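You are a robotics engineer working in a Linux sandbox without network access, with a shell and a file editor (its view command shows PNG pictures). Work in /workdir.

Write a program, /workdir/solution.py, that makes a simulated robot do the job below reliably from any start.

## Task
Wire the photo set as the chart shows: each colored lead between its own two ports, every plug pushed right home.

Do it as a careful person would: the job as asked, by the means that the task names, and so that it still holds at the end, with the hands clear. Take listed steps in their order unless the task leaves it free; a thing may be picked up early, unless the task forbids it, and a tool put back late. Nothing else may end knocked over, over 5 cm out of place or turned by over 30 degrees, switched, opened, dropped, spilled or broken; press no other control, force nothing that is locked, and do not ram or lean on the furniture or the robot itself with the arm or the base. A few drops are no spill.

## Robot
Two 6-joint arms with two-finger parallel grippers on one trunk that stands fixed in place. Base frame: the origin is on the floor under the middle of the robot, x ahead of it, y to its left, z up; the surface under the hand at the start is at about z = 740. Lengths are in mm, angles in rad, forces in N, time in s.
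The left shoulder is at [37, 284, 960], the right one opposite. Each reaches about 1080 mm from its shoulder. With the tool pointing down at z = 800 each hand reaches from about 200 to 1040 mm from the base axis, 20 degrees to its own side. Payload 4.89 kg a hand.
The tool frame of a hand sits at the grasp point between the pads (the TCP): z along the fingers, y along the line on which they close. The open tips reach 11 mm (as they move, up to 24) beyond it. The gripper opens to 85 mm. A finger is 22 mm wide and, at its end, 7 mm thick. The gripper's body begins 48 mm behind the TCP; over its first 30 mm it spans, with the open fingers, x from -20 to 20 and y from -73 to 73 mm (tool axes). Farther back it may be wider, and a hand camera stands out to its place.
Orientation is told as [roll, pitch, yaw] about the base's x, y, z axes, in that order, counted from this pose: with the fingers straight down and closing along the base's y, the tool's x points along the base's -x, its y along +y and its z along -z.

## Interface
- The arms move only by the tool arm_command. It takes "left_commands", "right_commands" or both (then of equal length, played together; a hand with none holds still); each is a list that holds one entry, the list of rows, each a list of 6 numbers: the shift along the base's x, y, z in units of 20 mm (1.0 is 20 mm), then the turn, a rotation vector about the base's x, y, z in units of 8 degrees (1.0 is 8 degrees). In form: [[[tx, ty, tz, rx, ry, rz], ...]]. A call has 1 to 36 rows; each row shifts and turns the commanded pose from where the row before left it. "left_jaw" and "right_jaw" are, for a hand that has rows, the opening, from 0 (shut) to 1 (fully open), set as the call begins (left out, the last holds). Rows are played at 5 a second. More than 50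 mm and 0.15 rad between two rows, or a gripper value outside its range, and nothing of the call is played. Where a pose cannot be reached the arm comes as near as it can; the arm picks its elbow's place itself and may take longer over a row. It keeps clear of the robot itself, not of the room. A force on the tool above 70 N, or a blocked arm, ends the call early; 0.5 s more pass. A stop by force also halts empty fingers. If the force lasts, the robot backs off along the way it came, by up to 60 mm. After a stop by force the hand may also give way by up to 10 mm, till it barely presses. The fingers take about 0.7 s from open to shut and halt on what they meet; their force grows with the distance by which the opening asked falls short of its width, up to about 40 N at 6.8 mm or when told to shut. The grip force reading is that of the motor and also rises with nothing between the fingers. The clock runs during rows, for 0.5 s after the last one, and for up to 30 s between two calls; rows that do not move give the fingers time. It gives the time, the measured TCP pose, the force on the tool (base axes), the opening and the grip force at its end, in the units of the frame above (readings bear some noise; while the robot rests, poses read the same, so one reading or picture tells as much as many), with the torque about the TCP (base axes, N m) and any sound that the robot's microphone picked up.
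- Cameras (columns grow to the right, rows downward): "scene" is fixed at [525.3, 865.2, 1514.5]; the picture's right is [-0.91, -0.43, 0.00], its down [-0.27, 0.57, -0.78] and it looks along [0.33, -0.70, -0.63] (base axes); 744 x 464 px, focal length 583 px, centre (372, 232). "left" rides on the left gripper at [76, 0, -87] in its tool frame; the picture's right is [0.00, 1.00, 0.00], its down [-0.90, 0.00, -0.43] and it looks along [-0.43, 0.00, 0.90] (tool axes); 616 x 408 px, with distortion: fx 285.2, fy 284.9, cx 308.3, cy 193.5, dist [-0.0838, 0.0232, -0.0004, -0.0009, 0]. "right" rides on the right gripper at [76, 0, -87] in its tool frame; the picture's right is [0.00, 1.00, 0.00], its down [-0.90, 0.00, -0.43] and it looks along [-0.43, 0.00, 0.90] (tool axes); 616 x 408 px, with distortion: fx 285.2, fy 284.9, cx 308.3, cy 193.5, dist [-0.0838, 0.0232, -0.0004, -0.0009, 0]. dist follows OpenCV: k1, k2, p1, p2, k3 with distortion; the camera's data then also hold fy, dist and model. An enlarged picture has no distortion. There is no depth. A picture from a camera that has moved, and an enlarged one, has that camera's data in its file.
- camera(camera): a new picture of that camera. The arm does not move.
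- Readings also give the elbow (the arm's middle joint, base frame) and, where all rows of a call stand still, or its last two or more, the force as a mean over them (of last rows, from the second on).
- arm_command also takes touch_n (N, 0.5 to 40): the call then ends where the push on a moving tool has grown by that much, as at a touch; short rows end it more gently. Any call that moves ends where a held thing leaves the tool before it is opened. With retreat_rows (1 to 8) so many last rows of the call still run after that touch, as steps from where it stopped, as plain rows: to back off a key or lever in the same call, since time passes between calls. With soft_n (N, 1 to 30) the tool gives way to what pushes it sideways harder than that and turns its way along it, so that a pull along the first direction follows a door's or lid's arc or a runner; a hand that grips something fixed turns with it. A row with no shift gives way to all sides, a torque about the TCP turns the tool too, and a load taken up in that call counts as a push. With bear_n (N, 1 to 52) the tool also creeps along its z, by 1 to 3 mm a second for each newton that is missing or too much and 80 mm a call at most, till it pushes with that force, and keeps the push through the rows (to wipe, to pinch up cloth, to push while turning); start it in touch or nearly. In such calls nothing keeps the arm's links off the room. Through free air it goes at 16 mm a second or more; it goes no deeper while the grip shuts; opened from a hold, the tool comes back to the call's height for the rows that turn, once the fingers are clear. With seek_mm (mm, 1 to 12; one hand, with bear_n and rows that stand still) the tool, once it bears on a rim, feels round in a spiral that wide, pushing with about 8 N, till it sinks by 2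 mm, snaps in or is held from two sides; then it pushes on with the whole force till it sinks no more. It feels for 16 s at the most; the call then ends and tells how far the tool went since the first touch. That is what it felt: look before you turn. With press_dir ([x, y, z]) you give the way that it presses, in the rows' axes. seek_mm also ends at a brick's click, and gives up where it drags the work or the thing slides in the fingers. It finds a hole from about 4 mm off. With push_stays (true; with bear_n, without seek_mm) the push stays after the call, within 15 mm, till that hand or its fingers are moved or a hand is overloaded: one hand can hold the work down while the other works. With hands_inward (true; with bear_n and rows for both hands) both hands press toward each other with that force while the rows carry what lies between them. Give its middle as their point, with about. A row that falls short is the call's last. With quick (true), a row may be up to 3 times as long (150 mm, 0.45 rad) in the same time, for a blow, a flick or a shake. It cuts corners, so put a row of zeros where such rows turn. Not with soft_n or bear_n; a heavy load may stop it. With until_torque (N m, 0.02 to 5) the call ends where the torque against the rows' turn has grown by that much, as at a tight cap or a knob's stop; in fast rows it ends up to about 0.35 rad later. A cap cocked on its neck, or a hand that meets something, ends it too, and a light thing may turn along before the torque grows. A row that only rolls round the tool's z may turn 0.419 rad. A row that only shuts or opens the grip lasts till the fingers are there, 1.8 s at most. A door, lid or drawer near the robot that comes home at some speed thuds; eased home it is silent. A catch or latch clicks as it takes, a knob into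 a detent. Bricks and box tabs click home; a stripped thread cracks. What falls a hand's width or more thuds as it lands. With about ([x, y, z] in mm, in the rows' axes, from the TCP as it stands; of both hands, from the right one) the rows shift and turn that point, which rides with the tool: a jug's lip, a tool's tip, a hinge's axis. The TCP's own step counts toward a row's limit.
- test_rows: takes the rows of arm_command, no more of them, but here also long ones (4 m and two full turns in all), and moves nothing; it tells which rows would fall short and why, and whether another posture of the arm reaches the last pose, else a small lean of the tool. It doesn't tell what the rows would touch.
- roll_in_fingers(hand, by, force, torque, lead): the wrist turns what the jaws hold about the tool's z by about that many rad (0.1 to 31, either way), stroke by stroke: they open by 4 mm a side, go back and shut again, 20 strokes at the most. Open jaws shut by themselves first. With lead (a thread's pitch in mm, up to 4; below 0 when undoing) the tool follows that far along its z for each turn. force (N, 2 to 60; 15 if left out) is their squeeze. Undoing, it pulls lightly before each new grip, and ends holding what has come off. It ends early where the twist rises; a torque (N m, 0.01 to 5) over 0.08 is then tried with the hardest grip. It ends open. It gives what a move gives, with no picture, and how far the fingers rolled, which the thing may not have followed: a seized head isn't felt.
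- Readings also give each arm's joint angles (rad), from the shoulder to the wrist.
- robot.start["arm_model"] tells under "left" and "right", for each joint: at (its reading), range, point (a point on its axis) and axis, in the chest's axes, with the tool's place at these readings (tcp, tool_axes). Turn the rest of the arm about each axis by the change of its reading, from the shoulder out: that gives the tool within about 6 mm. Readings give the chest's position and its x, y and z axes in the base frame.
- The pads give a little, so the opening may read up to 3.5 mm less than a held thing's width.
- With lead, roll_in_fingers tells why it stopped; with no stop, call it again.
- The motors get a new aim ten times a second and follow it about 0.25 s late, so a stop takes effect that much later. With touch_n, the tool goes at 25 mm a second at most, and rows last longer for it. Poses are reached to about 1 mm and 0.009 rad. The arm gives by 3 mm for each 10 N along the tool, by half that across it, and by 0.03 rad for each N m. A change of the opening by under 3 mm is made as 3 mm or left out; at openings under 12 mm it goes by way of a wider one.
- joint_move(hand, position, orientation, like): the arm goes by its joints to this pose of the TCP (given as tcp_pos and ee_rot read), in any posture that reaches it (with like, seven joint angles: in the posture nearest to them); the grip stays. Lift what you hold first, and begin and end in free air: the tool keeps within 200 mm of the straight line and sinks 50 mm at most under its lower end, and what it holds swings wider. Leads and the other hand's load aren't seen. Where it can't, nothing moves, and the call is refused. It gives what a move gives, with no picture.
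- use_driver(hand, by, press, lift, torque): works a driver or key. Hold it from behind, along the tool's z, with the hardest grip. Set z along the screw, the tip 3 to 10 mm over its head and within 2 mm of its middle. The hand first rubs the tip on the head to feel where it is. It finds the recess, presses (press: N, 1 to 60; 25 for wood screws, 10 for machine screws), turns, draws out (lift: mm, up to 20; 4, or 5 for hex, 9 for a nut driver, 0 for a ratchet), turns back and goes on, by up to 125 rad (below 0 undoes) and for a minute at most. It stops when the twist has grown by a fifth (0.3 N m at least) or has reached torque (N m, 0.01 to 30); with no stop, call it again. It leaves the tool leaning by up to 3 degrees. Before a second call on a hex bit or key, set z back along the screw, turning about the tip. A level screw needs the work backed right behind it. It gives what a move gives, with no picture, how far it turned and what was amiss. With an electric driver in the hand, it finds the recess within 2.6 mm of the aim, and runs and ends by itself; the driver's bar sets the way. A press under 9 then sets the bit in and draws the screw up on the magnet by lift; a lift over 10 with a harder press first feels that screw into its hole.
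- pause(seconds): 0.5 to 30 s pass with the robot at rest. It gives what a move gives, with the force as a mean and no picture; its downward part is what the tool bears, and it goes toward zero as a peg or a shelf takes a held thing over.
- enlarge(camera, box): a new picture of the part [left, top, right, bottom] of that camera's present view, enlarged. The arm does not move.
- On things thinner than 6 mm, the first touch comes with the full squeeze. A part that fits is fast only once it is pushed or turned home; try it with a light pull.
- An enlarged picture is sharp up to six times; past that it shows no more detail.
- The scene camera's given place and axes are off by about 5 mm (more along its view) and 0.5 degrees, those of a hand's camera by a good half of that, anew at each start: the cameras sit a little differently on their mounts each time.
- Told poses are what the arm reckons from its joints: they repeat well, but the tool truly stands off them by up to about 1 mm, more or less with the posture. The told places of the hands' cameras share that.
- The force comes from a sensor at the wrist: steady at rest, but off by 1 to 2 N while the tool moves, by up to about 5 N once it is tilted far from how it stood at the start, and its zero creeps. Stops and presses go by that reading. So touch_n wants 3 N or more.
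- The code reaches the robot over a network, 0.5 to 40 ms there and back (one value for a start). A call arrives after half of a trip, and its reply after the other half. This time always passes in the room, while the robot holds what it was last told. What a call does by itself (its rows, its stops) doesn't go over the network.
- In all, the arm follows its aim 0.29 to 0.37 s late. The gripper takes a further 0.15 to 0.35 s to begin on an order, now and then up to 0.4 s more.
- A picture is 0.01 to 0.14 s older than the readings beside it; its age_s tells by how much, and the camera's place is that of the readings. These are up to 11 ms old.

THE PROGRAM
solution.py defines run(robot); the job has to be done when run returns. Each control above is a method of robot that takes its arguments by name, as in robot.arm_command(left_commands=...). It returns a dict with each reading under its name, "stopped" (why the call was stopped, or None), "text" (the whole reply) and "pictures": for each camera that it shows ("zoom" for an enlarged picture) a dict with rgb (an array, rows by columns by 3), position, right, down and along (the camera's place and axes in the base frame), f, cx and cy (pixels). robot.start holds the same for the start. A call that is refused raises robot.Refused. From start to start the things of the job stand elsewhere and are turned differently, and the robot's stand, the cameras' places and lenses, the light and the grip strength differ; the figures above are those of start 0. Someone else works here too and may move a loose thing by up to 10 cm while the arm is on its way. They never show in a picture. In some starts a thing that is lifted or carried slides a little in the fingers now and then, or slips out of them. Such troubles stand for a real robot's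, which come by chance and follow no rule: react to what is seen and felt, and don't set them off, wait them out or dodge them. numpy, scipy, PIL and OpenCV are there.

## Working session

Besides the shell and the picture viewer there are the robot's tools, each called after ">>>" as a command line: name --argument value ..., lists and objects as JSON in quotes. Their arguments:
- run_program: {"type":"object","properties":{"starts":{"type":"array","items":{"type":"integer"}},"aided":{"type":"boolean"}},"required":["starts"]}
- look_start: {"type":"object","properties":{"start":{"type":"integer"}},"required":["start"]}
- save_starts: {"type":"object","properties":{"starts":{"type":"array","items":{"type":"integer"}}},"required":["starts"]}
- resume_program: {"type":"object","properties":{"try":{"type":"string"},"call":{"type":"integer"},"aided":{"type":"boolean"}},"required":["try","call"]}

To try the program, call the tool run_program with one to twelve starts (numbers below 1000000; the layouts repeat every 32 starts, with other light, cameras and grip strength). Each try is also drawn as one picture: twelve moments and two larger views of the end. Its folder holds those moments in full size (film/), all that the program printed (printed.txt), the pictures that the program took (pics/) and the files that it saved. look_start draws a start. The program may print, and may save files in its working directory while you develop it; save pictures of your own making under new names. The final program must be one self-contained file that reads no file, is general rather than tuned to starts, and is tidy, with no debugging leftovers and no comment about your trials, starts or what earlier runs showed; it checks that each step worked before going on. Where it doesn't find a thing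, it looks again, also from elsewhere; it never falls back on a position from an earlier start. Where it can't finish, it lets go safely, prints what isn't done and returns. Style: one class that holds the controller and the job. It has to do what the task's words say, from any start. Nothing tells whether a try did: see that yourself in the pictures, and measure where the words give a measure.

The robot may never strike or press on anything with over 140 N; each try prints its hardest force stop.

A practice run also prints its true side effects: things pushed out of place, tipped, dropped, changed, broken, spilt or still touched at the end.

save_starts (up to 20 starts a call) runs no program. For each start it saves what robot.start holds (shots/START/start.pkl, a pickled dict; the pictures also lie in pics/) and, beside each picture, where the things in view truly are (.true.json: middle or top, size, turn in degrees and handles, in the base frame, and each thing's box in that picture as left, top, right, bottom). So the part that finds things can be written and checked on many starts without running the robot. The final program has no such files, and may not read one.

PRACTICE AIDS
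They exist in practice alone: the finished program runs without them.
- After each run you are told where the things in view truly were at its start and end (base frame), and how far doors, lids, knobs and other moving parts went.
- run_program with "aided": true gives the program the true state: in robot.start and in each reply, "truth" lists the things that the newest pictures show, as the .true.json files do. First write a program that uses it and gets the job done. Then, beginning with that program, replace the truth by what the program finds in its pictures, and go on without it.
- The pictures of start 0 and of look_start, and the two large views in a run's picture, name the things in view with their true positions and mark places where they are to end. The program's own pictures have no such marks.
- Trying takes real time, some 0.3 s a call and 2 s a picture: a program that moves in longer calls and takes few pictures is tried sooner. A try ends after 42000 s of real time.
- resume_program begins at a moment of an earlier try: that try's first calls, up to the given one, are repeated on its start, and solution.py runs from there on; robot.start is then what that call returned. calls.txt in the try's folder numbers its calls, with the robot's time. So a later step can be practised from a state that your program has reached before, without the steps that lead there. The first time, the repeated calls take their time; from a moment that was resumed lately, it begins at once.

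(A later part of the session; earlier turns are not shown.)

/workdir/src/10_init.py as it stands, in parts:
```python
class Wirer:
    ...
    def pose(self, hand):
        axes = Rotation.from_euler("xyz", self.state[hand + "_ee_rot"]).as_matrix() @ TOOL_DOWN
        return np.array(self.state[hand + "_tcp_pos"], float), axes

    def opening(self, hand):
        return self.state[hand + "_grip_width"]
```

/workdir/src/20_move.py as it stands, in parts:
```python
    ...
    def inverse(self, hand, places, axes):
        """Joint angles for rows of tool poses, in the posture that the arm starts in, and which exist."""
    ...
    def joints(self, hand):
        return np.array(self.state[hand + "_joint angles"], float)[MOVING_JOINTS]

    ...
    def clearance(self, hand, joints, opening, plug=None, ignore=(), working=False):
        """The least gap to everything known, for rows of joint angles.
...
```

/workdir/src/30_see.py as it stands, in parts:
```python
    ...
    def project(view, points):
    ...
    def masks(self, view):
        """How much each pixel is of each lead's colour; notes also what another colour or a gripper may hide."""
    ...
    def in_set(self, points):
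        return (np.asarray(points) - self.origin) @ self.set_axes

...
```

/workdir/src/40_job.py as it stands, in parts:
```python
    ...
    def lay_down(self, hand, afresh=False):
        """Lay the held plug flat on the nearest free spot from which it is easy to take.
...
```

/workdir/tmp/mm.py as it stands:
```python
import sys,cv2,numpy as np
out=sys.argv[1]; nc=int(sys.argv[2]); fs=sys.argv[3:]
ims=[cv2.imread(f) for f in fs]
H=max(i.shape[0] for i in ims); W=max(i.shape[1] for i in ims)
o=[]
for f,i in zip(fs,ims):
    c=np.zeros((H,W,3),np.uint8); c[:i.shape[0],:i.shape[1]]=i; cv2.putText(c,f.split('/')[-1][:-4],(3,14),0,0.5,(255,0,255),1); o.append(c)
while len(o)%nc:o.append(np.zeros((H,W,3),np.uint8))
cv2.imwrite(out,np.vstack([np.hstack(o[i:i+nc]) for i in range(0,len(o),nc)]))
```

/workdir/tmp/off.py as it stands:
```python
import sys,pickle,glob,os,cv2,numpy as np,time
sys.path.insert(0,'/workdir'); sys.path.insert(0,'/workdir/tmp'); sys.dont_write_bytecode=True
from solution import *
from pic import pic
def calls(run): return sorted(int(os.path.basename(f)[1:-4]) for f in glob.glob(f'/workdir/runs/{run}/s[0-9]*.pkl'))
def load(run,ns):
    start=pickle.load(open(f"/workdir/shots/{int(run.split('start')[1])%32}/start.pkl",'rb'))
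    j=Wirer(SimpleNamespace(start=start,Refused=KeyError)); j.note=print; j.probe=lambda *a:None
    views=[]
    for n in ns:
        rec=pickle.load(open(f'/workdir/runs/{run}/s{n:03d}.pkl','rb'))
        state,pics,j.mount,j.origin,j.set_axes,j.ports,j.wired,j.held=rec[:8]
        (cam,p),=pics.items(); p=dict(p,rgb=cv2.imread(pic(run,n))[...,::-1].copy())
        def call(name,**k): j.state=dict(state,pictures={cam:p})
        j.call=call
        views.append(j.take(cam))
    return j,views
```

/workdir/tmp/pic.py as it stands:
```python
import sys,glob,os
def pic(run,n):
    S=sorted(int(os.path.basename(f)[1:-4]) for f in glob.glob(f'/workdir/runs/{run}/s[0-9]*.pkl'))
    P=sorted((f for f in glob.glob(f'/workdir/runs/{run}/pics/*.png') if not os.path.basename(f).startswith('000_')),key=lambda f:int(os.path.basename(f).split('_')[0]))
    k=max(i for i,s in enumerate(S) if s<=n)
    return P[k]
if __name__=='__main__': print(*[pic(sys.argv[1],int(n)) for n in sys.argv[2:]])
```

>>> run_program --starts '[96,100,101,103,104,105,106,107,108,109,112,114]' --aided true

```text
start 96: the program ran to its end; ended at 792 s after 323 calls; force stops 0; side effects: none; picture: runs/021_start96/film.png
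truly, at the start (base frame, mm): yellow lead middle [821.0, 275.0, 742.0]; yellow plug middle [775.0, 147.0, 746.0], turned 172.0 degrees; yellow plug middle [829.0, 139.0, 746.0], turned 172.0 degrees; green lead middle [724.0, 285.0, 742.0]; green plug middle [679.0, 156.0, 746.0], turned 172.0 degrees; green plug middle [733.0, 149.0, 746.0], turned 172.0 degrees; red lead middle [665.0, -322.0, 742.0]; red plug middle [652.0, -187.0, 746.0], turned -6.0 degrees; red plug middle [705.0, -193.0, 746.0], turned -6.0 degrees; blue lead middle [817.0, -377.0, 742.0]; blue plug middle [795.0, -242.0, 746.0], turned -2.0 degrees; blue plug middle [849.0, -244.0, 746.0], turned -2.0 degrees
truly, at the end (base frame, mm): yellow lead middle [842.0, 171.0, 800.0]; yellow plug middle [788.0, 52.0, 784.0], turned 37.0 degrees; yellow plug middle [915.0, 180.0, 784.0], turned 120.0 degrees; green lead middle [859.0, 88.0, 808.0]; green plug middle [788.0, 4.0, 784.0], turned 97.0 degrees; green plug middle [897.0, 20.0, 784.0], turned 135.0 degrees; red lead middle [872.0, -124.0, 789.0]; red plug middle [788.0, -44.0, 785.0], turned 179.0 degrees; red plug middle [913.0, -135.0, 785.0], turned 179.0 degrees; blue lead middle [824.0, -230.0, 798.0]; blue plug middle [788.0, -92.0, 784.0], turned 90.0 degrees; blue plug middle [915.0, -270.0, 784.0], turned 22.0 degrees
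open: []
{'shift': 1, 'seek': 1}

start 100: the program ran to its end; ended at 1897 s after 718 calls; force stops 0; side effects: none; picture: runs/021_start100/film.png
truly, at the start (base frame, mm): yellow lead middle [873.0, 314.0, 742.0]; yellow plug middle [809.0, 199.0, 746.0], turned 154.0 degrees; yellow plug middle [858.0, 176.0, 746.0], turned 154.0 degrees; green lead middle [736.0, 357.0, 742.0]; green plug middle [697.0, 227.0, 746.0], turned 175.0 degrees; green plug middle [751.0, 222.0, 746.0], turned 175.0 degrees; red lead middle [680.0, -192.0, 742.0]; red plug middle [646.0, -61.0, 746.0], turned 3.0 degrees; red plug middle [699.0, -58.0, 746.0], turned 3.0 degrees; blue lead middle [836.0, -296.0, 742.0]; blue plug middle [793.0, -167.0, 746.0], turned 7.0 degrees; blue plug middle [846.0, -160.0, 746.0], turned 7.0 degrees
truly, at the end (base frame, mm): yellow lead middle [857.0, 194.0, 799.0]; yellow plug middle [915.0, 229.0, 785.0], turned -148.0 degrees; yellow plug middle [788.0, 102.0, 784.0], turned -172.0 degrees; green lead middle [885.0, 142.0, 816.0]; green plug middle [788.0, 54.0, 784.0], turned 75.0 degrees; green plug middle [897.0, 70.0, 784.0], turned 121.0 degrees; red lead middle [873.0, -74.0, 789.0]; red plug middle [788.0, 6.0, 785.0], turned -179.0 degrees; red plug middle [913.0, -85.0, 785.0], turned 180.0 degrees; blue lead middle [840.0, -181.0, 796.0]; blue plug middle [788.0, -42.0, 784.0], turned 83.0 degrees; blue plug middle [915.0, -220.0, 784.0], turned 45.0 degrees
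open: []
{'shift': 5, '  call': 9, 'touch': 1, "yellow something is in the fingers' way": 1, 'yellow the left hand did not arrive: stopped in ro': 4, 'green the left hand did not arrive: stopped in row': 1, 'seek': 1, 'blue the right hand did not arrive: stopped in row': 1}

start 101: the program ran to its end; ended at 812 s after 338 calls; force stops 0; side effects: none; picture: runs/021_start101/film.png
truly, at the start (base frame, mm): yellow lead middle [804.0, 321.0, 742.0]; yellow plug middle [771.0, 189.0, 746.0], turned 177.0 degrees; yellow plug middle [825.0, 186.0, 746.0], turned 177.0 degrees; green lead middle [630.0, 289.0, 742.0]; green plug middle [649.0, 155.0, 746.0], turned -160.0 degrees; green plug middle [700.0, 173.0, 746.0], turned -160.0 degrees; red lead middle [655.0, -356.0, 742.0]; red plug middle [655.0, -221.0, 746.0], turned -11.0 degrees; red plug middle [708.0, -232.0, 746.0], turned -11.0 degrees; blue lead middle [816.0, -350.0, 742.0]; blue plug middle [812.0, -214.0, 746.0], turned -10.0 degrees; blue plug middle [866.0, -223.0, 746.0], turned -10.0 degrees
truly, at the end (base frame, mm): yellow lead middle [833.0, 171.0, 801.0]; yellow plug middle [788.0, 52.0, 784.0], turned 38.0 degrees; yellow plug middle [915.0, 180.0, 784.0], turned 158.0 degrees; green lead middle [859.0, 78.0, 801.0]; green plug middle [788.0, 4.0, 784.0], turned 8.0 degrees; green plug middle [897.0, 20.0, 784.0], turned 136.0 degrees; red lead middle [875.0, -124.0, 790.0]; red plug middle [788.0, -44.0, 785.0], turned 180.0 degrees; red plug middle [913.0, -135.0, 785.0], turned 180.0 degrees; blue lead middle [824.0, -231.0, 800.0]; blue plug middle [788.0, -92.0, 784.0], turned 82.0 degrees; blue plug middle [915.0, -270.0, 784.0], turned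 22.0 degrees
open: []
{'seek': 1, 'shift': 1}

start 103: the program ran to its end; ended at 697 s after 294 calls; force stops 0; side effects: none; picture: runs/021_start103/film.png
truly, at the start (base frame, mm): yellow lead middle [789.0, 361.0, 743.0]; yellow plug middle [798.0, 221.0, 746.0], turned -169.0 degrees; yellow plug middle [842.0, 242.0, 746.0], turned -176.0 degrees; green lead middle [737.0, 360.0, 743.0]; green plug middle [680.0, 248.0, 746.0], turned 177.0 degrees; green plug middle [727.0, 216.0, 746.0], turned 165.0 degrees; red lead middle [727.0, -234.0, 742.0]; red plug middle [680.0, -121.0, 746.0], turned 29.0 degrees; red plug middle [727.0, -95.0, 746.0], turned 29.0 degrees; blue lead middle [775.0, -336.0, 742.0]; blue plug middle [777.0, -200.0, 746.0], turned -12.0 degrees; blue plug middle [830.0, -211.0, 746.0], turned -12.0 degrees
truly, at the end (base frame, mm): yellow lead middle [870.0, 161.0, 877.0]; yellow plug middle [788.0, 102.0, 785.0], turned 82.0 degrees; yellow plug middle [915.0, 230.0, 784.0], turned 165.0 degrees; green lead middle [864.0, 128.0, 870.0]; green plug middle [787.0, 54.0, 784.0], turned 90.0 degrees; green plug middle [897.0, 70.0, 784.0], turned 142.0 degrees; red lead middle [868.0, -72.0, 787.0]; red plug middle [788.0, 6.0, 785.0], turned 179.0 degrees; red plug middle [913.0, -85.0, 785.0], turned -180.0 degrees; blue lead middle [825.0, -180.0, 801.0]; blue plug middle [788.0, -42.0, 785.0], turned 89.0 degrees
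open: []
{}

start 104: the program ran to its end; ended at 754 s after 318 calls; force stops 0; side effects: none; picture: runs/021_start104/film.png
truly, at the start (base frame, mm): yellow lead middle [806.0, 299.0, 742.0]; yellow plug middle [790.0, 164.0, 746.0], turned -175.0 degrees; yellow plug middle [844.0, 168.0, 746.0], turned -175.0 degrees; green lead middle [720.0, 225.0, 742.0]; green plug middle [659.0, 104.0, 746.0], turned 165.0 degrees; green plug middle [711.0, 89.0, 746.0], turned 165.0 degrees; red lead middle [729.0, -389.0, 744.0]; red plug middle [670.0, -262.0, 746.0], turned 16.0 degrees; red plug middle [718.0, -261.0, 746.0], turned 18.0 degrees; blue lead middle [779.0, -368.0, 742.0]; blue plug middle [782.0, -228.0, 746.0], turned -5.0 degrees; blue plug middle [827.0, -248.0, 746.0], turned -8.0 degrees
truly, at the end (base frame, mm): yellow lead middle [833.0, 172.0, 801.0]; yellow plug middle [788.0, 52.0, 784.0], turned 45.0 degrees; yellow plug middle [915.0, 180.0, 784.0], turned 158.0 degrees; green lead middle [860.0, 79.0, 801.0]; green plug middle [788.0, 4.0, 784.0], turned 22.0 degrees; green plug middle [897.0, 20.0, 784.0], turned 134.0 degrees; red lead middle [876.0, -123.0, 790.0]; red plug middle [788.0, -44.0, 785.0], turned 180.0 degrees; red plug middle [913.0, -135.0, 785.0], turned 180.0 degrees; blue lead middle [832.0, -221.0, 802.0]; blue plug middle [788.0, -92.0, 784.0], turned 179.0 degrees; blue plug middle [915.0, -270.0, 784.0], turned 22.0 degrees
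open: []
{'shift': 1}

start 105: the program ran to its end; ended at 710 s after 297 calls; force stops 0; side effects: none; picture: runs/021_start105/film.png
truly, at the start (base frame, mm): yellow lead middle [857.0, 392.0, 742.0]; yellow plug middle [800.0, 269.0, 746.0], turned 167.0 degrees; yellow plug middle [852.0, 256.0, 746.0], turned 167.0 degrees; green lead middle [706.0, 320.0, 742.0]; green plug middle [699.0, 184.0, 746.0], turned -171.0 degrees; green plug middle [753.0, 192.0, 746.0], turned -171.0 degrees; red lead middle [659.0, -222.0, 742.0]; red plug middle [658.0, -86.0, 746.0], turned -11.0 degrees; red plug middle [711.0, -96.0, 746.0], turned -11.0 degrees; blue lead middle [790.0, -280.0, 742.0]; blue plug middle [778.0, -145.0, 746.0], turned -6.0 degrees; blue plug middle [832.0, -151.0, 746.0], turned -6.0 degrees
truly, at the end (base frame, mm): yellow lead middle [835.0, 221.0, 801.0]; yellow plug middle [788.0, 102.0, 784.0], turned 31.0 degrees; yellow plug middle [915.0, 230.0, 784.0], turned 165.0 degrees; green lead middle [854.0, 142.0, 818.0]; green plug middle [788.0, 54.0, 784.0], turned 113.0 degrees; green plug middle [897.0, 70.0, 784.0], turned 143.0 degrees; red lead middle [869.0, -75.0, 789.0]; red plug middle [788.0, 6.0, 785.0], turned -180.0 degrees; red plug middle [913.0, -85.0, 785.0], turned 179.0 degrees; blue lead middle [833.0, -171.0, 802.0]; blue plug middle [788.0, -42.0, 784.0], turned -180.0 degrees; blue plug middle [915.0, -220.0, 784.0], turned 30.0 degrees
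open: []
{'seek': 1}

start 106: the program ran to its end; ended at 1016 s after 406 calls; force stops 0; side effects: none; picture: runs/021_start106/film.png
truly, at the start (base frame, mm): yellow lead middle [796.0, 337.0, 742.0]; yellow plug middle [799.0, 201.0, 746.0], turned -167.0 degrees; yellow plug middle [852.0, 213.0, 746.0], turned -167.0 degrees; green lead middle [725.0, 275.0, 742.0]; green plug middle [689.0, 144.0, 746.0], turned 176.0 degrees; green plug middle [743.0, 140.0, 746.0], turned 176.0 degrees; red lead middle [712.0, -312.0, 743.0]; red plug middle [670.0, -191.0, 746.0], turned 7.0 degrees; red plug middle [721.0, -171.0, 746.0], turned 2.0 degrees; blue lead middle [740.0, -367.0, 743.0]; blue plug middle [781.0, -238.0, 747.0], turned -35.0 degrees; blue plug middle [830.0, -264.0, 746.0], turned -28.0 degrees
truly, at the end (base frame, mm): yellow lead middle [834.0, 172.0, 801.0]; yellow plug middle [788.0, 52.0, 784.0], turned 38.0 degrees; yellow plug middle [915.0, 180.0, 785.0], turned 158.0 degrees; green lead middle [856.0, 90.0, 814.0]; green plug middle [788.0, 4.0, 784.0], turned 105.0 degrees; green plug middle [897.0, 20.0, 784.0], turned 136.0 degrees; red lead middle [812.0, -134.0, 786.0]; red plug middle [788.0, -44.0, 785.0], turned 178.0 degrees; red plug middle [913.0, -135.0, 785.0], turned 179.0 degrees; blue lead middle [853.0, -143.0, 806.0]; blue plug middle [788.0, -92.0, 784.0], turned 180.0 degrees; blue plug middle [915.0, -270.0, 784.0], turned 179.0 degrees
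open: []
{'shift': 4, 'blue no place to lay the plug down': 1, 'right no place to lay the plug down': 1, '  call': 1}

start 107: the program ran to its end; ended at 1235 s after 497 calls; force stops 0; side effects: none; picture: runs/021_start107/film.png
truly, at the start (base frame, mm): yellow lead middle [790.0, 238.0, 742.0]; yellow plug middle [797.0, 102.0, 746.0], turned -166.0 degrees; yellow plug middle [850.0, 116.0, 746.0], turned -166.0 degrees; green lead middle [626.0, 231.0, 741.0]; green plug middle [653.0, 97.0, 746.0], turned -157.0 degrees; green plug middle [703.0, 119.0, 746.0], turned -157.0 degrees; red lead middle [747.0, -345.0, 742.0]; red plug middle [667.0, -236.0, 746.0], turned 25.0 degrees; red plug middle [716.0, -213.0, 746.0], turned 25.0 degrees; blue lead middle [861.0, -382.0, 742.0]; blue plug middle [805.0, -258.0, 746.0], turned 13.0 degrees; blue plug middle [858.0, -246.0, 746.0], turned 13.0 degrees
truly, at the end (base frame, mm): yellow lead middle [833.0, 122.0, 801.0]; yellow plug middle [788.0, 2.0, 784.0], turned 45.0 degrees; yellow plug middle [915.0, 130.0, 784.0], turned 150.0 degrees; green lead middle [863.0, 28.0, 801.0]; green plug middle [788.0, -46.0, 784.0], turned 8.0 degrees; green plug middle [897.0, -30.0, 784.0], turned 121.0 degrees; red lead middle [875.0, -176.0, 789.0]; red plug middle [788.0, -95.0, 786.0], turned 180.0 degrees; red plug middle [913.0, -185.0, 785.0], turned 180.0 degrees; blue lead middle [868.0, -259.0, 799.0]; blue plug middle [788.0, -142.0, 784.0], turned 172.0 degrees; blue plug middle [915.0, -320.0, 784.0], turned 150.0 degrees
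open: []
{'shift': 5, 'seek': 2, 'red the plug is no longer there': 2, 'red the plug has moved': 1, '  call': 1}

start 108: the program ran to its end; ended at 1319 s after 538 calls; force stops 0; side effects: none; picture: runs/021_start108/film.png
truly, at the start (base frame, mm): yellow lead middle [886.0, 385.0, 742.0]; yellow plug middle [802.0, 278.0, 746.0], turned 153.0 degrees; yellow plug middle [850.0, 254.0, 746.0], turned 153.0 degrees; green lead middle [679.0, 361.0, 742.0]; green plug middle [670.0, 226.0, 746.0], turned -172.0 degrees; green plug middle [724.0, 233.0, 746.0], turned -172.0 degrees; red lead middle [772.0, -286.0, 742.0]; red plug middle [711.0, -165.0, 746.0], turned 15.0 degrees; red plug middle [763.0, -151.0, 746.0], turned 15.0 degrees; blue lead middle [788.0, -216.0, 747.0]; blue plug middle [768.0, -91.0, 747.0], turned 3.0 degrees; blue plug middle [822.0, -88.0, 746.0], turned 3.0 degrees
truly, at the end (base frame, mm): yellow lead middle [863.0, 249.0, 816.0]; yellow plug middle [788.0, 152.0, 784.0], turned 135.0 degrees; yellow plug middle [915.0, 279.0, 784.0], turned 30.0 degrees; green lead middle [848.0, 193.0, 815.0]; green plug middle [788.0, 104.0, 784.0], turned 112.0 degrees; green plug middle [897.0, 120.0, 784.0], turned 150.0 degrees; red lead middle [874.0, -33.0, 788.0]; red plug middle [788.0, 56.0, 785.0], turned 180.0 degrees; red plug middle [913.0, -35.0, 785.0], turned 180.0 degrees; blue lead middle [867.0, -127.0, 813.0]; blue plug middle [787.0, 8.0, 784.0], turned 82.0 degrees; blue plug middle [915.0, -170.0, 784.0], turned 120.0 degrees
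open: []
{'shift': 7, '  call': 5, 'seek': 2, 'touch': 3, "blue something is in the fingers' way": 3, 'blue no place to lay the plug down': 1, 'right no place to lay the plug down': 1}

start 109: the program ran to its end; ended at 1115 s after 449 calls; force stops 0; side effects: none; picture: runs/021_start109/film.png
truly, at the start (base frame, mm): yellow lead middle [768.0, 375.0, 744.0]; yellow plug middle [794.0, 242.0, 747.0], turned -158.0 degrees; yellow plug middle [844.0, 262.0, 747.0], turned -158.0 degrees; green lead middle [791.0, 348.0, 743.0]; green plug middle [701.0, 249.0, 746.0], turned 156.0 degrees; green plug middle [748.0, 217.0, 746.0], turned 151.0 degrees; red lead middle [644.0, -210.0, 742.0]; red plug middle [697.0, -86.0, 746.0], turned -35.0 degrees; red plug middle [742.0, -117.0, 746.0], turned -35.0 degrees; blue lead middle [788.0, -286.0, 742.0]; blue plug middle [794.0, -150.0, 746.0], turned -14.0 degrees; blue plug middle [846.0, -163.0, 746.0], turned -14.0 degrees
truly, at the end (base frame, mm): yellow lead middle [860.0, 160.0, 830.0]; yellow plug middle [788.0, 102.0, 784.0], turned 23.0 degrees; yellow plug middle [915.0, 229.0, 784.0], turned 166.0 degrees; green lead middle [873.0, 144.0, 822.0]; green plug middle [788.0, 54.0, 784.0], turned 90.0 degrees; green plug middle [897.0, 70.0, 784.0], turned 120.0 degrees; red lead middle [873.0, -76.0, 791.0]; red plug middle [788.0, 6.0, 785.0], turned 180.0 degrees; red plug middle [913.0, -86.0, 785.0], turned 180.0 degrees; blue lead middle [832.0, -171.0, 802.0]; blue plug middle [788.0, -42.0, 784.0], turned -180.0 degrees; blue plug middle [915.0, -220.0, 784.0], turned 22.0 degrees
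open: []
{'shift': 2, '  call': 4, 'touch': 1, 'yellow the fingers did not close on the plug': 1, 'yellow something lies over dimmer LAMP A': 1, 'seek': 2, 'red the right hand did not arrive: stopped in row ': 1, 'right the plug slipped out of the fingers': 1}

start 112: the program ran to its end; ended at 789 s after 318 calls; force stops 0; side effects: none; picture: runs/021_start112/film.png
truly, at the start (base frame, mm): yellow lead middle [860.0, 308.0, 742.0]; yellow plug middle [778.0, 200.0, 746.0], turned 154.0 degrees; yellow plug middle [826.0, 177.0, 746.0], turned 154.0 degrees; green lead middle [744.0, 288.0, 742.0]; green plug middle [675.0, 171.0, 746.0], turned 161.0 degrees; green plug middle [725.0, 153.0, 746.0], turned 161.0 degrees; red lead middle [645.0, -174.0, 742.0]; red plug middle [648.0, -38.0, 746.0], turned -13.0 degrees; red plug middle [700.0, -50.0, 746.0], turned -13.0 degrees; blue lead middle [860.0, -248.0, 742.0]; blue plug middle [813.0, -126.0, 746.0], turned 18.0 degrees; blue plug middle [865.0, -109.0, 746.0], turned 18.0 degrees
truly, at the end (base frame, mm): yellow lead middle [869.0, 205.0, 799.0]; yellow plug middle [788.0, 102.0, 784.0], turned 22.0 degrees; yellow plug middle [915.0, 230.0, 784.0], turned 30.0 degrees; green lead middle [853.0, 142.0, 824.0]; green plug middle [788.0, 54.0, 784.0], turned 105.0 degrees; green plug middle [897.0, 70.0, 784.0], turned 143.0 degrees; red lead middle [881.0, -77.0, 791.0]; red plug middle [788.0, 6.0, 785.0], turned 179.0 degrees; red plug middle [913.0, -85.0, 785.0], turned 178.0 degrees; blue lead middle [833.0, -174.0, 804.0]; blue plug middle [915.0, -220.0, 784.0], turned 104.0 degrees; blue plug middle [788.0, -42.0, 784.0], turned -97.0 degrees
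open: []
{'shift': 1}

start 114: the program ran to its end; ended at 752 s after 316 calls; force stops 0; side effects: none; picture: runs/021_start114/film.png
truly, at the start (base frame, mm): yellow lead middle [731.0, 350.0, 742.0]; yellow plug middle [775.0, 222.0, 746.0], turned -149.0 degrees; yellow plug middle [822.0, 249.0, 746.0], turned -149.0 degrees; green lead middle [636.0, 268.0, 742.0]; green plug middle [668.0, 136.0, 746.0], turned -155.0 degrees; green plug middle [717.0, 159.0, 746.0], turned -155.0 degrees; red lead middle [661.0, -270.0, 742.0]; red plug middle [676.0, -136.0, 746.0], turned -18.0 degrees; red plug middle [728.0, -152.0, 746.0], turned -18.0 degrees; blue lead middle [853.0, -311.0, 742.0]; blue plug middle [786.0, -192.0, 746.0], turned 18.0 degrees; blue plug middle [838.0, -176.0, 746.0], turned 18.0 degrees
truly, at the end (base frame, mm): yellow lead middle [821.0, 230.0, 805.0]; yellow plug middle [788.0, 102.0, 784.0], turned 149.0 degrees; yellow plug middle [915.0, 230.0, 784.0], turned 165.0 degrees; green lead middle [850.0, 142.0, 815.0]; green plug middle [788.0, 54.0, 784.0], turned 128.0 degrees; green plug middle [897.0, 70.0, 784.0], turned 142.0 degrees; red lead middle [874.0, -74.0, 790.0]; red plug middle [788.0, 6.0, 785.0], turned 179.0 degrees; red plug middle [913.0, -85.0, 785.0], turned 179.0 degrees; blue lead middle [872.0, -161.0, 802.0]; blue plug middle [788.0, -42.0, 784.0], turned 166.0 degrees; blue plug middle [915.0, -221.0, 784.0], turned 157.0 degrees
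open: []
{'shift': 1}
```

```bash
cd /workdir; for f in runs/021_*/log.txt; do grep -B4 -A1 " seek " $f | grep -E "plan|hover|press|seek" | sed 's/stopped in row . (.* hand): //; s/truth hover off(plug axes)//; s/ \[[a-z]*_commands.*//' | cut -c1-135 | sed "s|^|${f:14:3} |"; done | head -60; grep -E "red|POWER|battery|press|hover" runs/021_start107/log.txt | grep -v "False None" | tail -32 | cut -c1-150
```

```text
100 [377 t1068]    [-1.61 -0.02  2.51] tilt 1 yaw 121.0
100 [384 t1078] press [-0.3   0.24] 8.5:0 7.2:6 7.2:12 7.2:18 7.1:24
100 [387 t1088] seek [ 1.5  1.8 -4.5] [ 0.54 -2.52  1.02] None it sank and bears again, or is held from two sides; the commanded pose is no
101 [214 t528]    [0.54 0.88 2.22] tilt 0 yaw 179.0
101 [220 t536] press [ 0.07 -0.82] 9.6:2 9.6:10 9.5:17 9.4:24
101 [223 t548] seek [ 0.3  1.  -4.6] [1.47 0.55 1.1 ] None it sank and bears again, or is held from two sides; the commanded pose is now th
105 [231 t574]    [0.59 0.41 0.99] tilt 0 yaw 30.0
105 [237 t582] press [-0.15  0.34] 9.5:3 9.4:10 9.5:16 9.4:23
105 [240 t587] seek [-0.7 -1.4 -5.5] [-1.91 -1.1  -0.27] None it sank and bears again, or is held from two sides; the commanded pose is now
107 [192 t492]    [2.47 0.54 0.48] tilt 2 yaw 180.0
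107 [198 t500] press [-0.24 -0.6 ] 10.9:4 10.8:11 10.8:18 10.7:25
107 [201 t512] seek [-1.3 -2.1 -5.1] [ 1.94  0.28 -1.85] None it sank and bears again, or is held from two sides; the commanded pose is now
107 [393 t1013]    [ 0.61  1.03 -0.1 ] tilt 0 yaw 178.0
107 [399 t1021] press [ 0.29 -0.18] 9.5:4 9.5:13 9.4:19 9.3:28
107 [402 t1033] seek [-2.4 -5.3 -3.7] [ 2.5  -0.01 -0.56] None it sank and bears again, or is held from two sides; the commanded pose is no
108 [217 t559]    [ 0.87 -0.47  0.86] tilt 3 yaw 180.0
108 [223 t567] press [ 0.71 -0.2 ] 10.1:3 10.0:9 10.0:15 10.0:22
108 [226 t578] seek [ 0.2  3.7 -4.7] [ 0.62  0.53 -0.84] None it sank and bears again, or is held from two sides; the commanded pose is now
108 [256 t659]    [ 0.05 -1.22 -0.11] tilt 0 yaw 180.0
108 [262 t667] press [-0.44 -0.29] 9.1:2 9.0:10 8.9:17 9.0:25
108 [265 t677] seek [ 1.3 -0.7 -4.4] [ 2.72 -0.46  0.1 ] None it sank and bears again, or is held from two sides; the commanded pose is now
109 [204 t536]    [1.   0.09 2.36] tilt 2 yaw 120.0
109 [210 t545] press [-0.2  -0.48] 9.8:3 9.7:10 9.8:16 9.7:23
109 [213 t550] seek [ 1.   0.3 -6. ] [ 0.82 -2.35  0.24] None it sank and bears again, or is held from two sides; the commanded pose is now
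109 [316 t813]    [ 0.65  0.93 -0.71] tilt 4 yaw 180.0
109 [322 t822] press [0.13 0.1 ] 9.9:3 9.7:9 9.6:16 9.9:22
109 [325 t835] seek [ 0.1 -2.6 -4.2] [ 1.55 -0.95  1.48] None it sank and bears again, or is held from two sides; the commanded pose is now
96/ [287 t719]    [ 1.58 -0.09 -0.74] tilt 0 yaw 90.0
96/ [293 t727] press [ 0.09 -0.49] 10.7:4 10.6:11 10.5:17 10.5:24
96/ [296 t740] seek [-3.6 -1.4 -4.1] [ 1.7  -2.36  3.65] None it sank and bears again, or is held from two sides; the commanded pose is now
[225 t573] TROUBLE wire_plug red the plug is no longer there
[241 t605] check battery True -0.34 0.92
[253 t627]   loose red [-104. -158.    7.] dir -174 tilt [0. 1.] (18.0, 13.0) fit 0.88 True [0.74 0.4  4.26 1.08 6.  ]
[253 t627] plan dimmer POWER ('red', 'right', 45, 1) open 36.0 lean 270.0 cost 4.11 0.3
[253 t627] shift ('red', 'right', 78, 1) (18.0, 13.0) [-103.5  -158.29    6.84] 36.0 0.07 False
[277 t694]   loose red [171. -77.  38.] dir -146 tilt [-51.   8.] (18.0, 13.0) fit 0.88 False 
[277 t694] plan dimmer POWER ('red', 'right', 52, 1) open 36.0 lean 270.0 cost 4.46 0.76
[279 t712] TROUBLE wire_plug red the plug has moved
[295 t749] check battery True -0.25 0.92
[307 t771]   loose red [-107. -159.    7.] dir -172 tilt [0. 2.] (18.0, 13.0) fit 0.86 True [0.49 0.23 4.02 0.83 6.  ]
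[307 t771] plan dimmer POWER ('red', 'right', 45, 1) open 36.0 lean 270.0 cost 5.1 0.3
[307 t771] shift ('red', 'right', 90, 1) (18.0, 13.0) [-107.12 -158.79    6.71] 36.0 0.33 False
[331 t837]   loose red [174. -75.  38.] dir -148 tilt [-72. -11.] (18.0, 13.0) fit 0.87 False 
[331 t837] shift ('red', 'right', 50, 1) (18.0, 13.0) [174.07 -75.05  37.52] 31.0 2.49 False
[333 t858] TROUBLE wire_plug red the plug is no longer there
[349 t891] check battery True -0.5 0.93
[361 t913]   loose red [-107. -159.    7.] dir -175 tilt [0. 2.] (18.0, 13.0) fit 0.87 True [0.6  0.47 6.1  1.52 6.  ]
[361 t913] plan dimmer POWER ('red', 'right', 38, 1) open 36.0 lean 90.0 cost 5.02 1.27
[361 t913] shift ('red', 'right', 65, 1) (18.0, 13.0) [-107.24 -158.97    6.75] 36.0 0.5 False
[385 t980]   loose red [-106. -158.    7.] dir -173 tilt [0. 2.] (18.0, 13.0) fit 0.88 True [0.53 0.24 4.04 1.05 6.  ]
[385 t980] plan dimmer POWER ('red', 'right', 45, 1) open 36.0 lean 270.0 cost 5.1 0.3
[393 t1013]   truth hover off(plug axes) [ 0.61  1.03 -0.1 ] tilt 0 yaw 178.0
[399 t1021] press [ 0.29 -0.18] 9.5:4 9.5:13 9.4:19 9.3:28
[402 t1033] seek [-2.4 -5.3 -3.7] [ 2.5  -0.01 -0.56] None stopped in row 3 (right hand): it sank and bears again, or is held from two sides; the comm
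stopped in row 3 (right hand): it sank and bears again, or is held from two sides; the commanded pose is now the measured one
[413 t1046] press [-1.41 -4.28] 6.9:7 5.5:12 4.7:19 3.9:25 3.7:34 0.6:31 -1.1:32 -3.8:33 -4.3:35 snap -4.3:42
[437 t1110]   truth hover off(plug axes) [1.1  0.79 1.64] tilt 2 yaw 150.0
[445 t1120] press [-0.5   1.13] 9.2:3 6.2:4 5.3:10 1.9:11 snap 0.5:16 0.3:22
[469 t1182]   truth hover off(plug axes) [ 1.08  0.45 -0.17] tilt 1 yaw 172.0
[478 t1194] press [-1.62 -0.57] 8.9:2 7.2:5 5.4:10 2.6:12 0.5:15 snap 0.3:21 0.1:28
[496 t1232] check battery True -0.33 0.92
[496 t1232] check dimmer POWER True 0.39 0.86
```

```bash
cd /workdir/tmp && python3 - <<'E'
from off import *
run='021_start107'
C=[c for c in calls(run) if 260<c<=277]; print(C)
j,v=load(run,C)
ims=[]
for view in v:
    m=j.masks(view)['red']; im=view.rgb[...,::-1].copy()
    im[m>0.4]=(0,255,255)
    p=j.project(view,j.origin+j.set_axes@(171,-77,38)); cv2.circle(im,tuple(p.astype(int)),18,(255,0,0),1)
    ims.append(im)
while len(ims)%3: ims.append(ims[0]*0)
cv2.imwrite('v.png',np.vstack([np.hstack(ims[i:i+3]) for i in range(0,len(ims),3)]))
E
```

```text
[267, 269, 271, 273, 275, 277]
```

View /workdir/tmp/v.png

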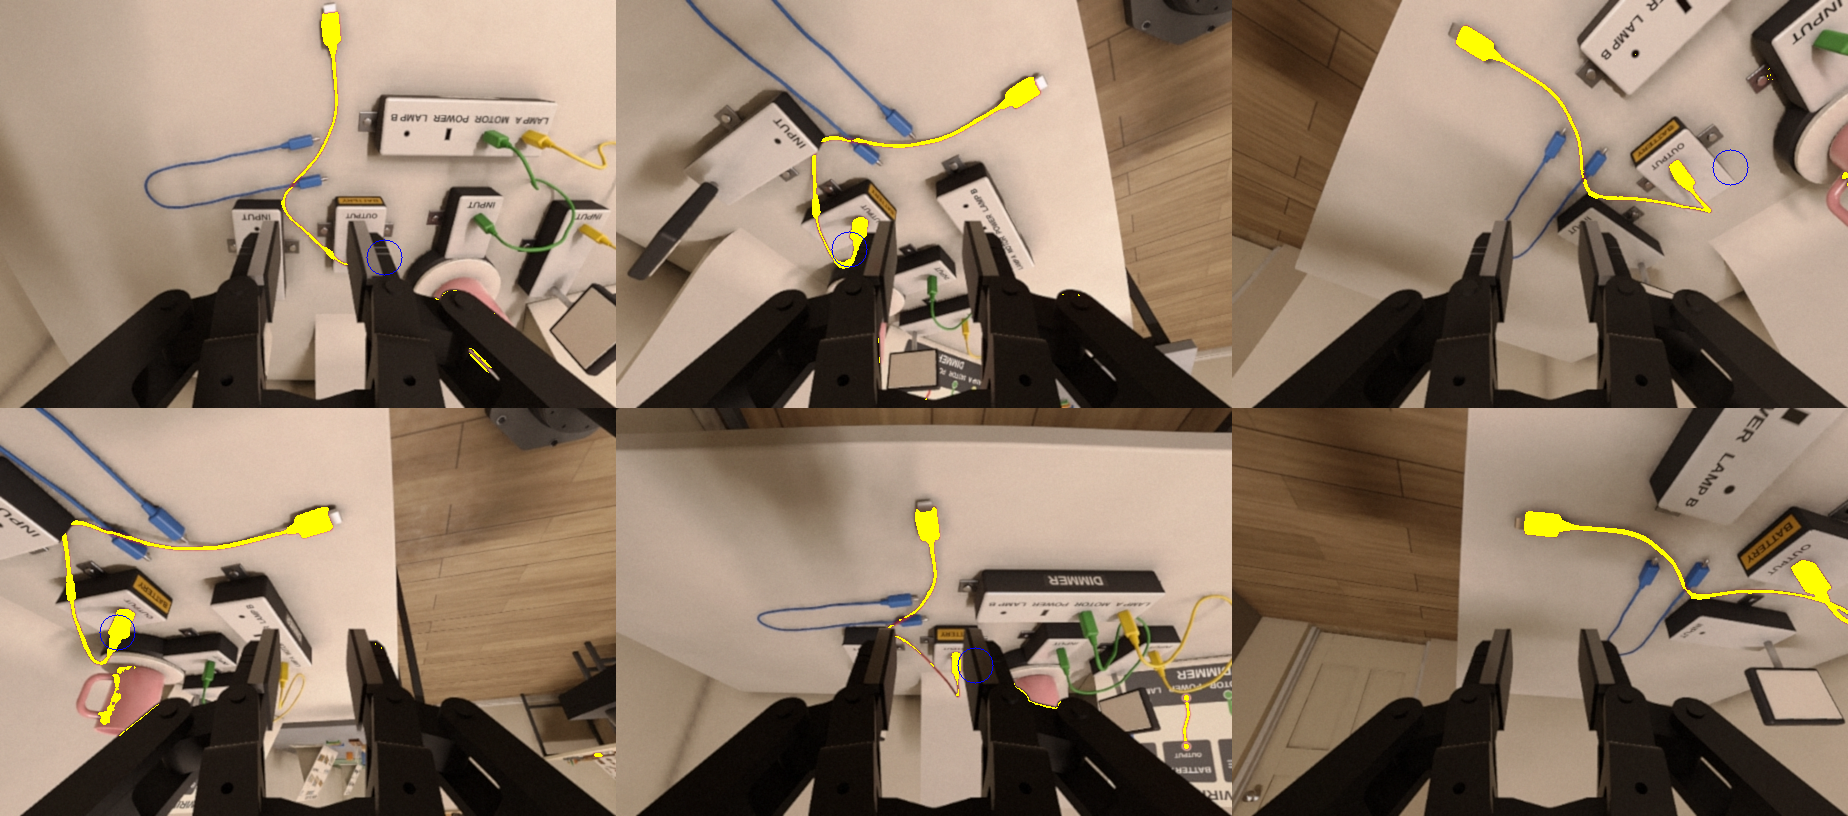

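```bash
cd /workdir && for s in 100; do echo == $s; grep -vE "check |close |truth err|^\S+ \S+ grip|^stopped" runs/021_start$s/log.txt | sed 's/stopped in row.*asked.*/TOUCH/; s/truth hover off(plug axes)/hov/; s/ (13.0, 13.0)//; s/\(True\|False\) \[.*/\1/' | cut -c1-125 | head -62; done
```

```text
== 100
[14 t24] origin [787.16  28.46 740.22]
[27 t51]   loose yellow [ 73. 152.   7.] dir -116 tilt [ 0. -0.] fit 0.86 True
[27 t51]   loose yellow [ 24. 175.   7.] dir -115 tilt [1. 0.] fit 0.84 True
[27 t51] plan left lamp ('yellow', 'left', 60, 1) open 31.0 lean 120.0 cost 4.37 3.5
[27 t51] shift ('yellow', 'left', 78, -1) [ 72.51 151.69   7.08] 31.0 0.13 False
[33 t81] lay down [ 45.68 243.85  28.19] 0.48 False
[36 t94]   call 5 None TOUCH
[51 t131]   loose yellow [ 55. 228.   6.] dir -124 tilt [-11.  24.] fit 0.75 False
[51 t131]   loose yellow [ 43. 219.   8.] dir -145 tilt [-1. -6.] fit 0.68 True
[51 t131] plan left lamp ('yellow', 'left', 60, 1) open 24.0 lean 120.0 cost 4.95 4.15
[55 t152]   call 5 None TOUCH
[55 t152] touch [ 0.43 -0.36  7.02]
[55 t152] TROUBLE wire_plug yellow something is in the fingers' way
[83 t208]   loose yellow [ 53. 226.   8.] dir -124 tilt [-10. -22.] fit 0.68 False
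[83 t208]   loose yellow [ 41. 218.   8.] dir -151 tilt [-1. -3.] fit 0.66 True
[83 t208] plan left lamp ('yellow', 'left', 52, 1) open 24.0 lean 210.0 cost 3.95 3.76
[83 t208] shift ('yellow', 'left', 90, 1) (4.0, 4.0) [ 92.54 276.7    2.  ] 22.0 3.9 False
[88 t239] lay down [ 45.63 320.53  26.58] 7.03 False
[106 t287]   loose yellow [ -5. 264.   6.] dir -131 tilt [ -3. -27.] fit 0.7 False
[106 t287]   loose yellow [-15. 266.  11.] dir -155 tilt [  1. -20.] fit 0.67 False
[106 t287] shift ('yellow', 'left', 65, -1) [ -5.43 263.82   6.5 ] 31.0 4.06 False
[112 t322] lay down [ 47.85 256.06  33.11] 0.53 False
[130 t369]   loose yellow [-27. 285.   8.] dir -131 tilt [ 3. -1.] fit 0.87 True
[130 t369]   loose yellow [ 35. 236.   7.] dir -113 tilt [ 0. -2.] fit 0.86 True
[130 t369] plan left lamp ('yellow', 'left', 38, 1) open 31.0 lean 247.5 cost 0.02 0.0
[137 t403]   call 10 None TOUCH
[138 t411] TROUBLE wire_plug yellow the left hand did not arrive: stopped in row 17 (left hand): the force on the to
[139 t411]   truth lost off(plug axes) [-0.75 -0.01 -0.12] tilt 90 yaw -24.0
[139 t411] lay down [ 47.44 253.7   26.88] -0.21 False
[171 t479]   loose yellow [-27. 285.   8.] dir -131 tilt [ 3. -2.] fit 0.87 True
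[171 t479]   loose yellow [ 34. 240.   9.] dir -94 tilt [ 3. 38.] fit 0.87 False
[171 t479] plan left lamp ('yellow', 'left', 45, 1) open 31.0 lean 240.0 cost 0.48 0.3
[178 t512]   call 10 None TOUCH
[179 t520] TROUBLE wire_plug yellow the left hand did not arrive: stopped in row 17 (left hand): the force on the to
[180 t520]   truth lost off(plug axes) [-0.54  0.38 -0.99] tilt 90 yaw -2.0
[180 t520] lay down [ 47.19 252.3   27.11] -0.24 False
[183 t530]   call 5 None TOUCH
[212 t588]   loose yellow [ 34. 240.   7.] dir -74 tilt [2. 4.] fit 0.89 True
[212 t588]   loose yellow [-27. 285.   8.] dir -132 tilt [ 3. -2.] fit 0.89 True
[212 t588] plan left lamp ('yellow', 'left', 52, 1) open 31.0 lean 210.0 cost 1.23 0.7
[220 t621]   hov [-0.29  0.48  0.69] tilt 0 yaw -149.0
[230 t634] press [0.47 1.17] 8.4:0 7.9:7 4.2:9 3.3:14 0.8:15 -1.0:19 snap -1.0:25 -1.0:30
[246 t667]   loose yellow [-27. 285.   8.] dir -132 tilt [  5. -17.] fit 0.88 False
[246 t667] plan dimmer LAMP A ('yellow', 'left', 52, 1) open 31.0 lean 240.0 cost 1.3 1.2
[253 t706]   call 10 None TOUCH
[254 t718] TROUBLE wire_plug yellow the left hand did not arrive: stopped in row 16 (left hand): the force on the to
[255 t718]   truth lost off(plug axes) [2.64 0.38 1.58] tilt 97 yaw -41.0
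[255 t718] lay down [ -9.24 329.95  29.11] -0.03 False
[287 t786]   loose yellow [-20. 323.   8.] dir -115 tilt [ 3. 19.] fit 0.84 False
[287 t786] plan dimmer LAMP A ('yellow', 'left', 38, 1) open 31.0 lean 247.5 cost 1.33 1.3
[294 t826]   call 10 None TOUCH
[295 t839] TROUBLE wire_plug yellow the left hand did not arrive: stopped in row 16 (left hand): the force on the to
[296 t839]   truth lost off(plug axes) [-0.53  0.21  1.98] tilt 94 yaw 77.0
[296 t839] lay down [ 21.65 331.48  25.54] -0.07 False
[328 t909]   loose green [-39. 193.   7.] dir -91 tilt [1. 4.] fit 0.9 True
[328 t909]   loose green [-90. 203.   7.] dir -95 tilt [ 1. -0.] fit 0.87 True
[328 t909] plan turntable ('green', 'left', 38, 1) open 31.0 lean 232.5 cost 0.25 0.0
[335 t949]   call 10 None TOUCH
[336 t962] TROUBLE wire_plug green the left hand did not arrive: stopped in row 18 (left hand): the force on the to
[337 t962]   truth lost off(plug axes) [-0.49 -0.05 -0.01] tilt 90 yaw 178.0
[337 t962] lay down [-12.63 213.33  25.71] -0.18 False
[369 t1032]   loose green [-73. 203.   7.] dir -132 tilt [0. 3.] fit 0.92 True
```

```bash
cd /workdir && python3 - <<'E'
import pickle,glob,numpy as np
for run in ('021_start100','021_start96','021_start108'):
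    F=[]
    for f in sorted(glob.glob(f'runs/{run}/s[0-9]*.pkl')):
        s=pickle.load(open(f,'rb'))[0]; F.append(np.r_[s['left_contact_force'],s['right_contact_force']])
    F=np.array(F); print(run,F.min(0),F.max(0))
E
for s in 106 108 109; do echo == $s; grep -B3 "TROUBLE" runs/021_start$s/log.txt | grep -vE "check |truth err|^\S+ \S+ grip|^stopped|^--" | sed 's/stopped in row.*asked.*/TOUCH/; s/truth hover off(plug axes)/hov/; s/ (13.0, 13.0)//; s/\(True\|False\) \[.*/\1/' | cut -c1-135 ; done
```

```text
021_start100 [-2.  -2.5 -5.7 -0.9 -1.9 -5.5] [4.8 2.1 3.4 1.4 1.5 3.9]
021_start96 [-1.6 -2.9 -2.3 -0.9 -1.8 -1.7] [0.9 4.2 3.4 1.1 0.3 0.9]
021_start108 [-1.1 -1.4 -2.5 -0.6 -3.8 -1.8] [1.1 0.6 1.  2.2 2.5 3.6]
== 106
[250 t622] shift ('blue', 'right', 90, -1) (4.0, 4.0) [  27.21 -156.21    7.25] 22.0 5.53 False
[255 t643] TROUBLE wire_plug blue no place to lay the plug down
[256 t643] TROUBLE lay_down right no place to lay the plug down
== 108
[289 t730] close [815.56 -65.74 749.32] [2.69 0.19 0.07] [0.08 0.03 0.05] fit 0.83 False
[291 t734]   call 5 None TOUCH
[291 t734] touch [0.58 0.72 9.95]
[291 t734] TROUBLE wire_plug blue something is in the fingers' way
[322 t803] close [813.7  -77.2  746.51] [-0.7  -0.84 -1.52] [0.03 0.03 0.03] fit 0.98 True
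[324 t807]   call 5 None TOUCH
[324 t807] touch [ 0.19 -0.49  9.36]
[324 t807] TROUBLE wire_plug blue something is in the fingers' way
[352 t865] plan right lamp ('blue', 'right', 60, 1) open 31.0 lean 270.0 cost 2.01 1.97
[352 t865] shift ('blue', 'right', 90, -1) (4.0, 4.0) [  42.24 -224.24    8.96] 22.0 5.1 False
[357 t886] TROUBLE wire_plug blue no place to lay the plug down
[358 t886] TROUBLE lay_down right no place to lay the plug down
[391 t964] close [817.59 -65.03 749.09] [ 2.16 -1.87  0.73] [ 0.04  0.04 -0.02] fit 0.64 False
[393 t969]   call 5 None TOUCH
[393 t969] touch [0.58 0.48 5.89]
[393 t969] TROUBLE wire_plug blue something is in the fingers' way
== 109
[64 t148]   call 5 None TOUCH
[64 t148] touch [-0.01  0.29  2.83]
[66 t151] TROUBLE wire_plug yellow the fingers did not close on the plug
[127 t313]   hov [13.56 -0.22  5.49] tilt 7 yaw 83.0
[129 t316]   call 5 None TOUCH
[129 t316] TROUBLE wire_plug yellow something lies over dimmer LAMP A
[272 t698] close [ 737.91 -121.91  746.3 ] [-0.03 -0.91  0.1 ] [-0.02  0.   -0.  ] fit 0.98 True
[277 t712]   call 10 thud stopped in row 5 (right hand): the held thing left the tool; the commanded pose is now the
[278 t715] TROUBLE wire_plug red the right hand did not arrive: stopped in row 5 (right hand): the held thing lef
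[279 t715] TROUBLE check_hold right the plug slipped out of the fingers
```

```bash
cd /workdir/tmp && python3 - <<'E'
from off import *
for run,n in (('021_start106',256),('021_start108',358)):
    j,v=load(run,[n]); rec=pickle.load(open(f'../runs/{run}/s{n:03d}.pkl','rb')); j.standing,j.loose,j.cords,j.failures=rec[8:12]
    h='right'; print(j.joints(h), j.inverse(h,j.pose(h)[0][None],j.pose(h)[1][None]), j.in_set(j.pose(h)[0]), j.opening(h), j.clearance(h,j.joints(h)[None],13,j.held[h]), j.wired.keys())
    orig=j.route
    def route(hand,start,goal,*a):
        r=orig(hand,start,goal,*a); q,e=j.inverse(hand,goal[0][None],goal[1][None]); print('  ',j.in_set(goal[0]).round(),q,e,r is not None); return None
    j.route=route
    try: j.lay_down(h)
    except RuntimeError as e: print(e)
E
```

```text
[0.14 0.9  1.07 1.93 1.57 0.16] (array([[0.14, 0.9 , 1.07, 1.93, 1.57, 0.16]]), array([ True])) [  29.05 -156.45   85.84] 4.5 [50.14] dict_keys(['left lamp', 'dimmer LAMP A', 'turntable', 'dimmer MOTOR', 'battery', 'dimmer POWER'])
no place to lay the plug down
[ 0.14  0.89  1.11  2.06  1.45 -1.15] (array([[ 0.14,  0.89,  1.11,  2.06,  1.44, -1.15]]), array([ True])) [  42.62 -226.06   87.89] 1.7 [45.71] dict_keys(['left lamp', 'dimmer LAMP A', 'turntable', 'dimmer MOTOR', 'battery', 'dimmer POWER'])
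no place to lay the plug down
```

```bash
cd /workdir && grep -E "loose blue|truth err|shift|plan|lay" runs/021_start108/log.txt | awk '/loose blue/{p=1} p' | sed 's/ (13.0, 13.0)//; s/\(True\|False\) \[.*/\1/' | cut -c1-115 | head -24; python3 tmp/mm.py tmp/v.png 3 $(python3 tmp/pic.py 021_start108 289 322 391)
```

```text
[287 t718]   loose blue [  25. -145.    9.] dir -80 tilt [ -0. -26.] fit 0.74 False
[287 t718]   truth err [ 5.72  2.39 -0.75] tilt 15
[287 t718] plan right lamp ('blue', 'right', 60, 1) open 31.0 lean 270.0 cost 6.49 6.42
[287 t718] shift ('blue', 'right', 90, 1) [  24.99 -144.97    9.24] 31.0 2.52 False
[319 t789]   loose blue [  27. -155.    8.] dir 165 tilt [-2.  1.] fit 0.89 True
[319 t789]   truth err [ 2.81 -0.15 -2.15] tilt 8
[319 t789] plan right lamp ('blue', 'right', 72, -1) open 31.0 lean 262.5 cost 6.19 5.51
[319 t789] shift ('blue', 'right', 105, -1) [  26.51 -155.39    8.02] 31.0 1.26 False
[352 t865]   loose blue [  27. -148.    9.] dir -86 tilt [ -3. -24.] fit 0.69 False
[352 t865]   truth err [ 9.59  2.58 -0.8 ] tilt 6
[352 t865] plan right lamp ('blue', 'right', 60, 1) open 31.0 lean 270.0 cost 2.01 1.97
[352 t865] shift ('blue', 'right', 90, -1) (4.0, 4.0) [  42.24 -224.24    8.96] 22.0 5.1 False
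[357 t886] TROUBLE wire_plug blue no place to lay the plug down
[358 t886] TROUBLE lay_down right no place to lay the plug down
[389 t952]   loose blue [  28. -142.    8.] dir -86 tilt [ -7. -23.] fit 0.67 False
[389 t952]   truth err [9.74 1.15 0.74] tilt 3
[389 t952] plan right lamp ('blue', 'right', 60, 1) open 31.0 lean 270.0 cost 3.18 3.12
[421 t1026]   loose blue [  25. -150.    7.] dir 156 tilt [ 1. -0.] fit 0.92 True
[421 t1026]   truth err [ 2.32 -0.34 -0.35] tilt 3
[421 t1026]   loose blue [  27. -137.    9.] dir -84 tilt [ -3. -26.] fit 0.7 False
[421 t1026]   truth err [9.28 6.64 2.19] tilt 3
[421 t1026] plan right lamp ('blue', 'right', 60, 1) open 31.0 lean 277.5 cost 7.97 7.55
[421 t1026] shift ('blue', 'right', 65, 1) (4.0, 4.0) [  69.06 -200.52    2.  ] 22.0 5.45 False
[426 t1050] lay down [  40.74 -232.6    27.99] 3.86 False
```

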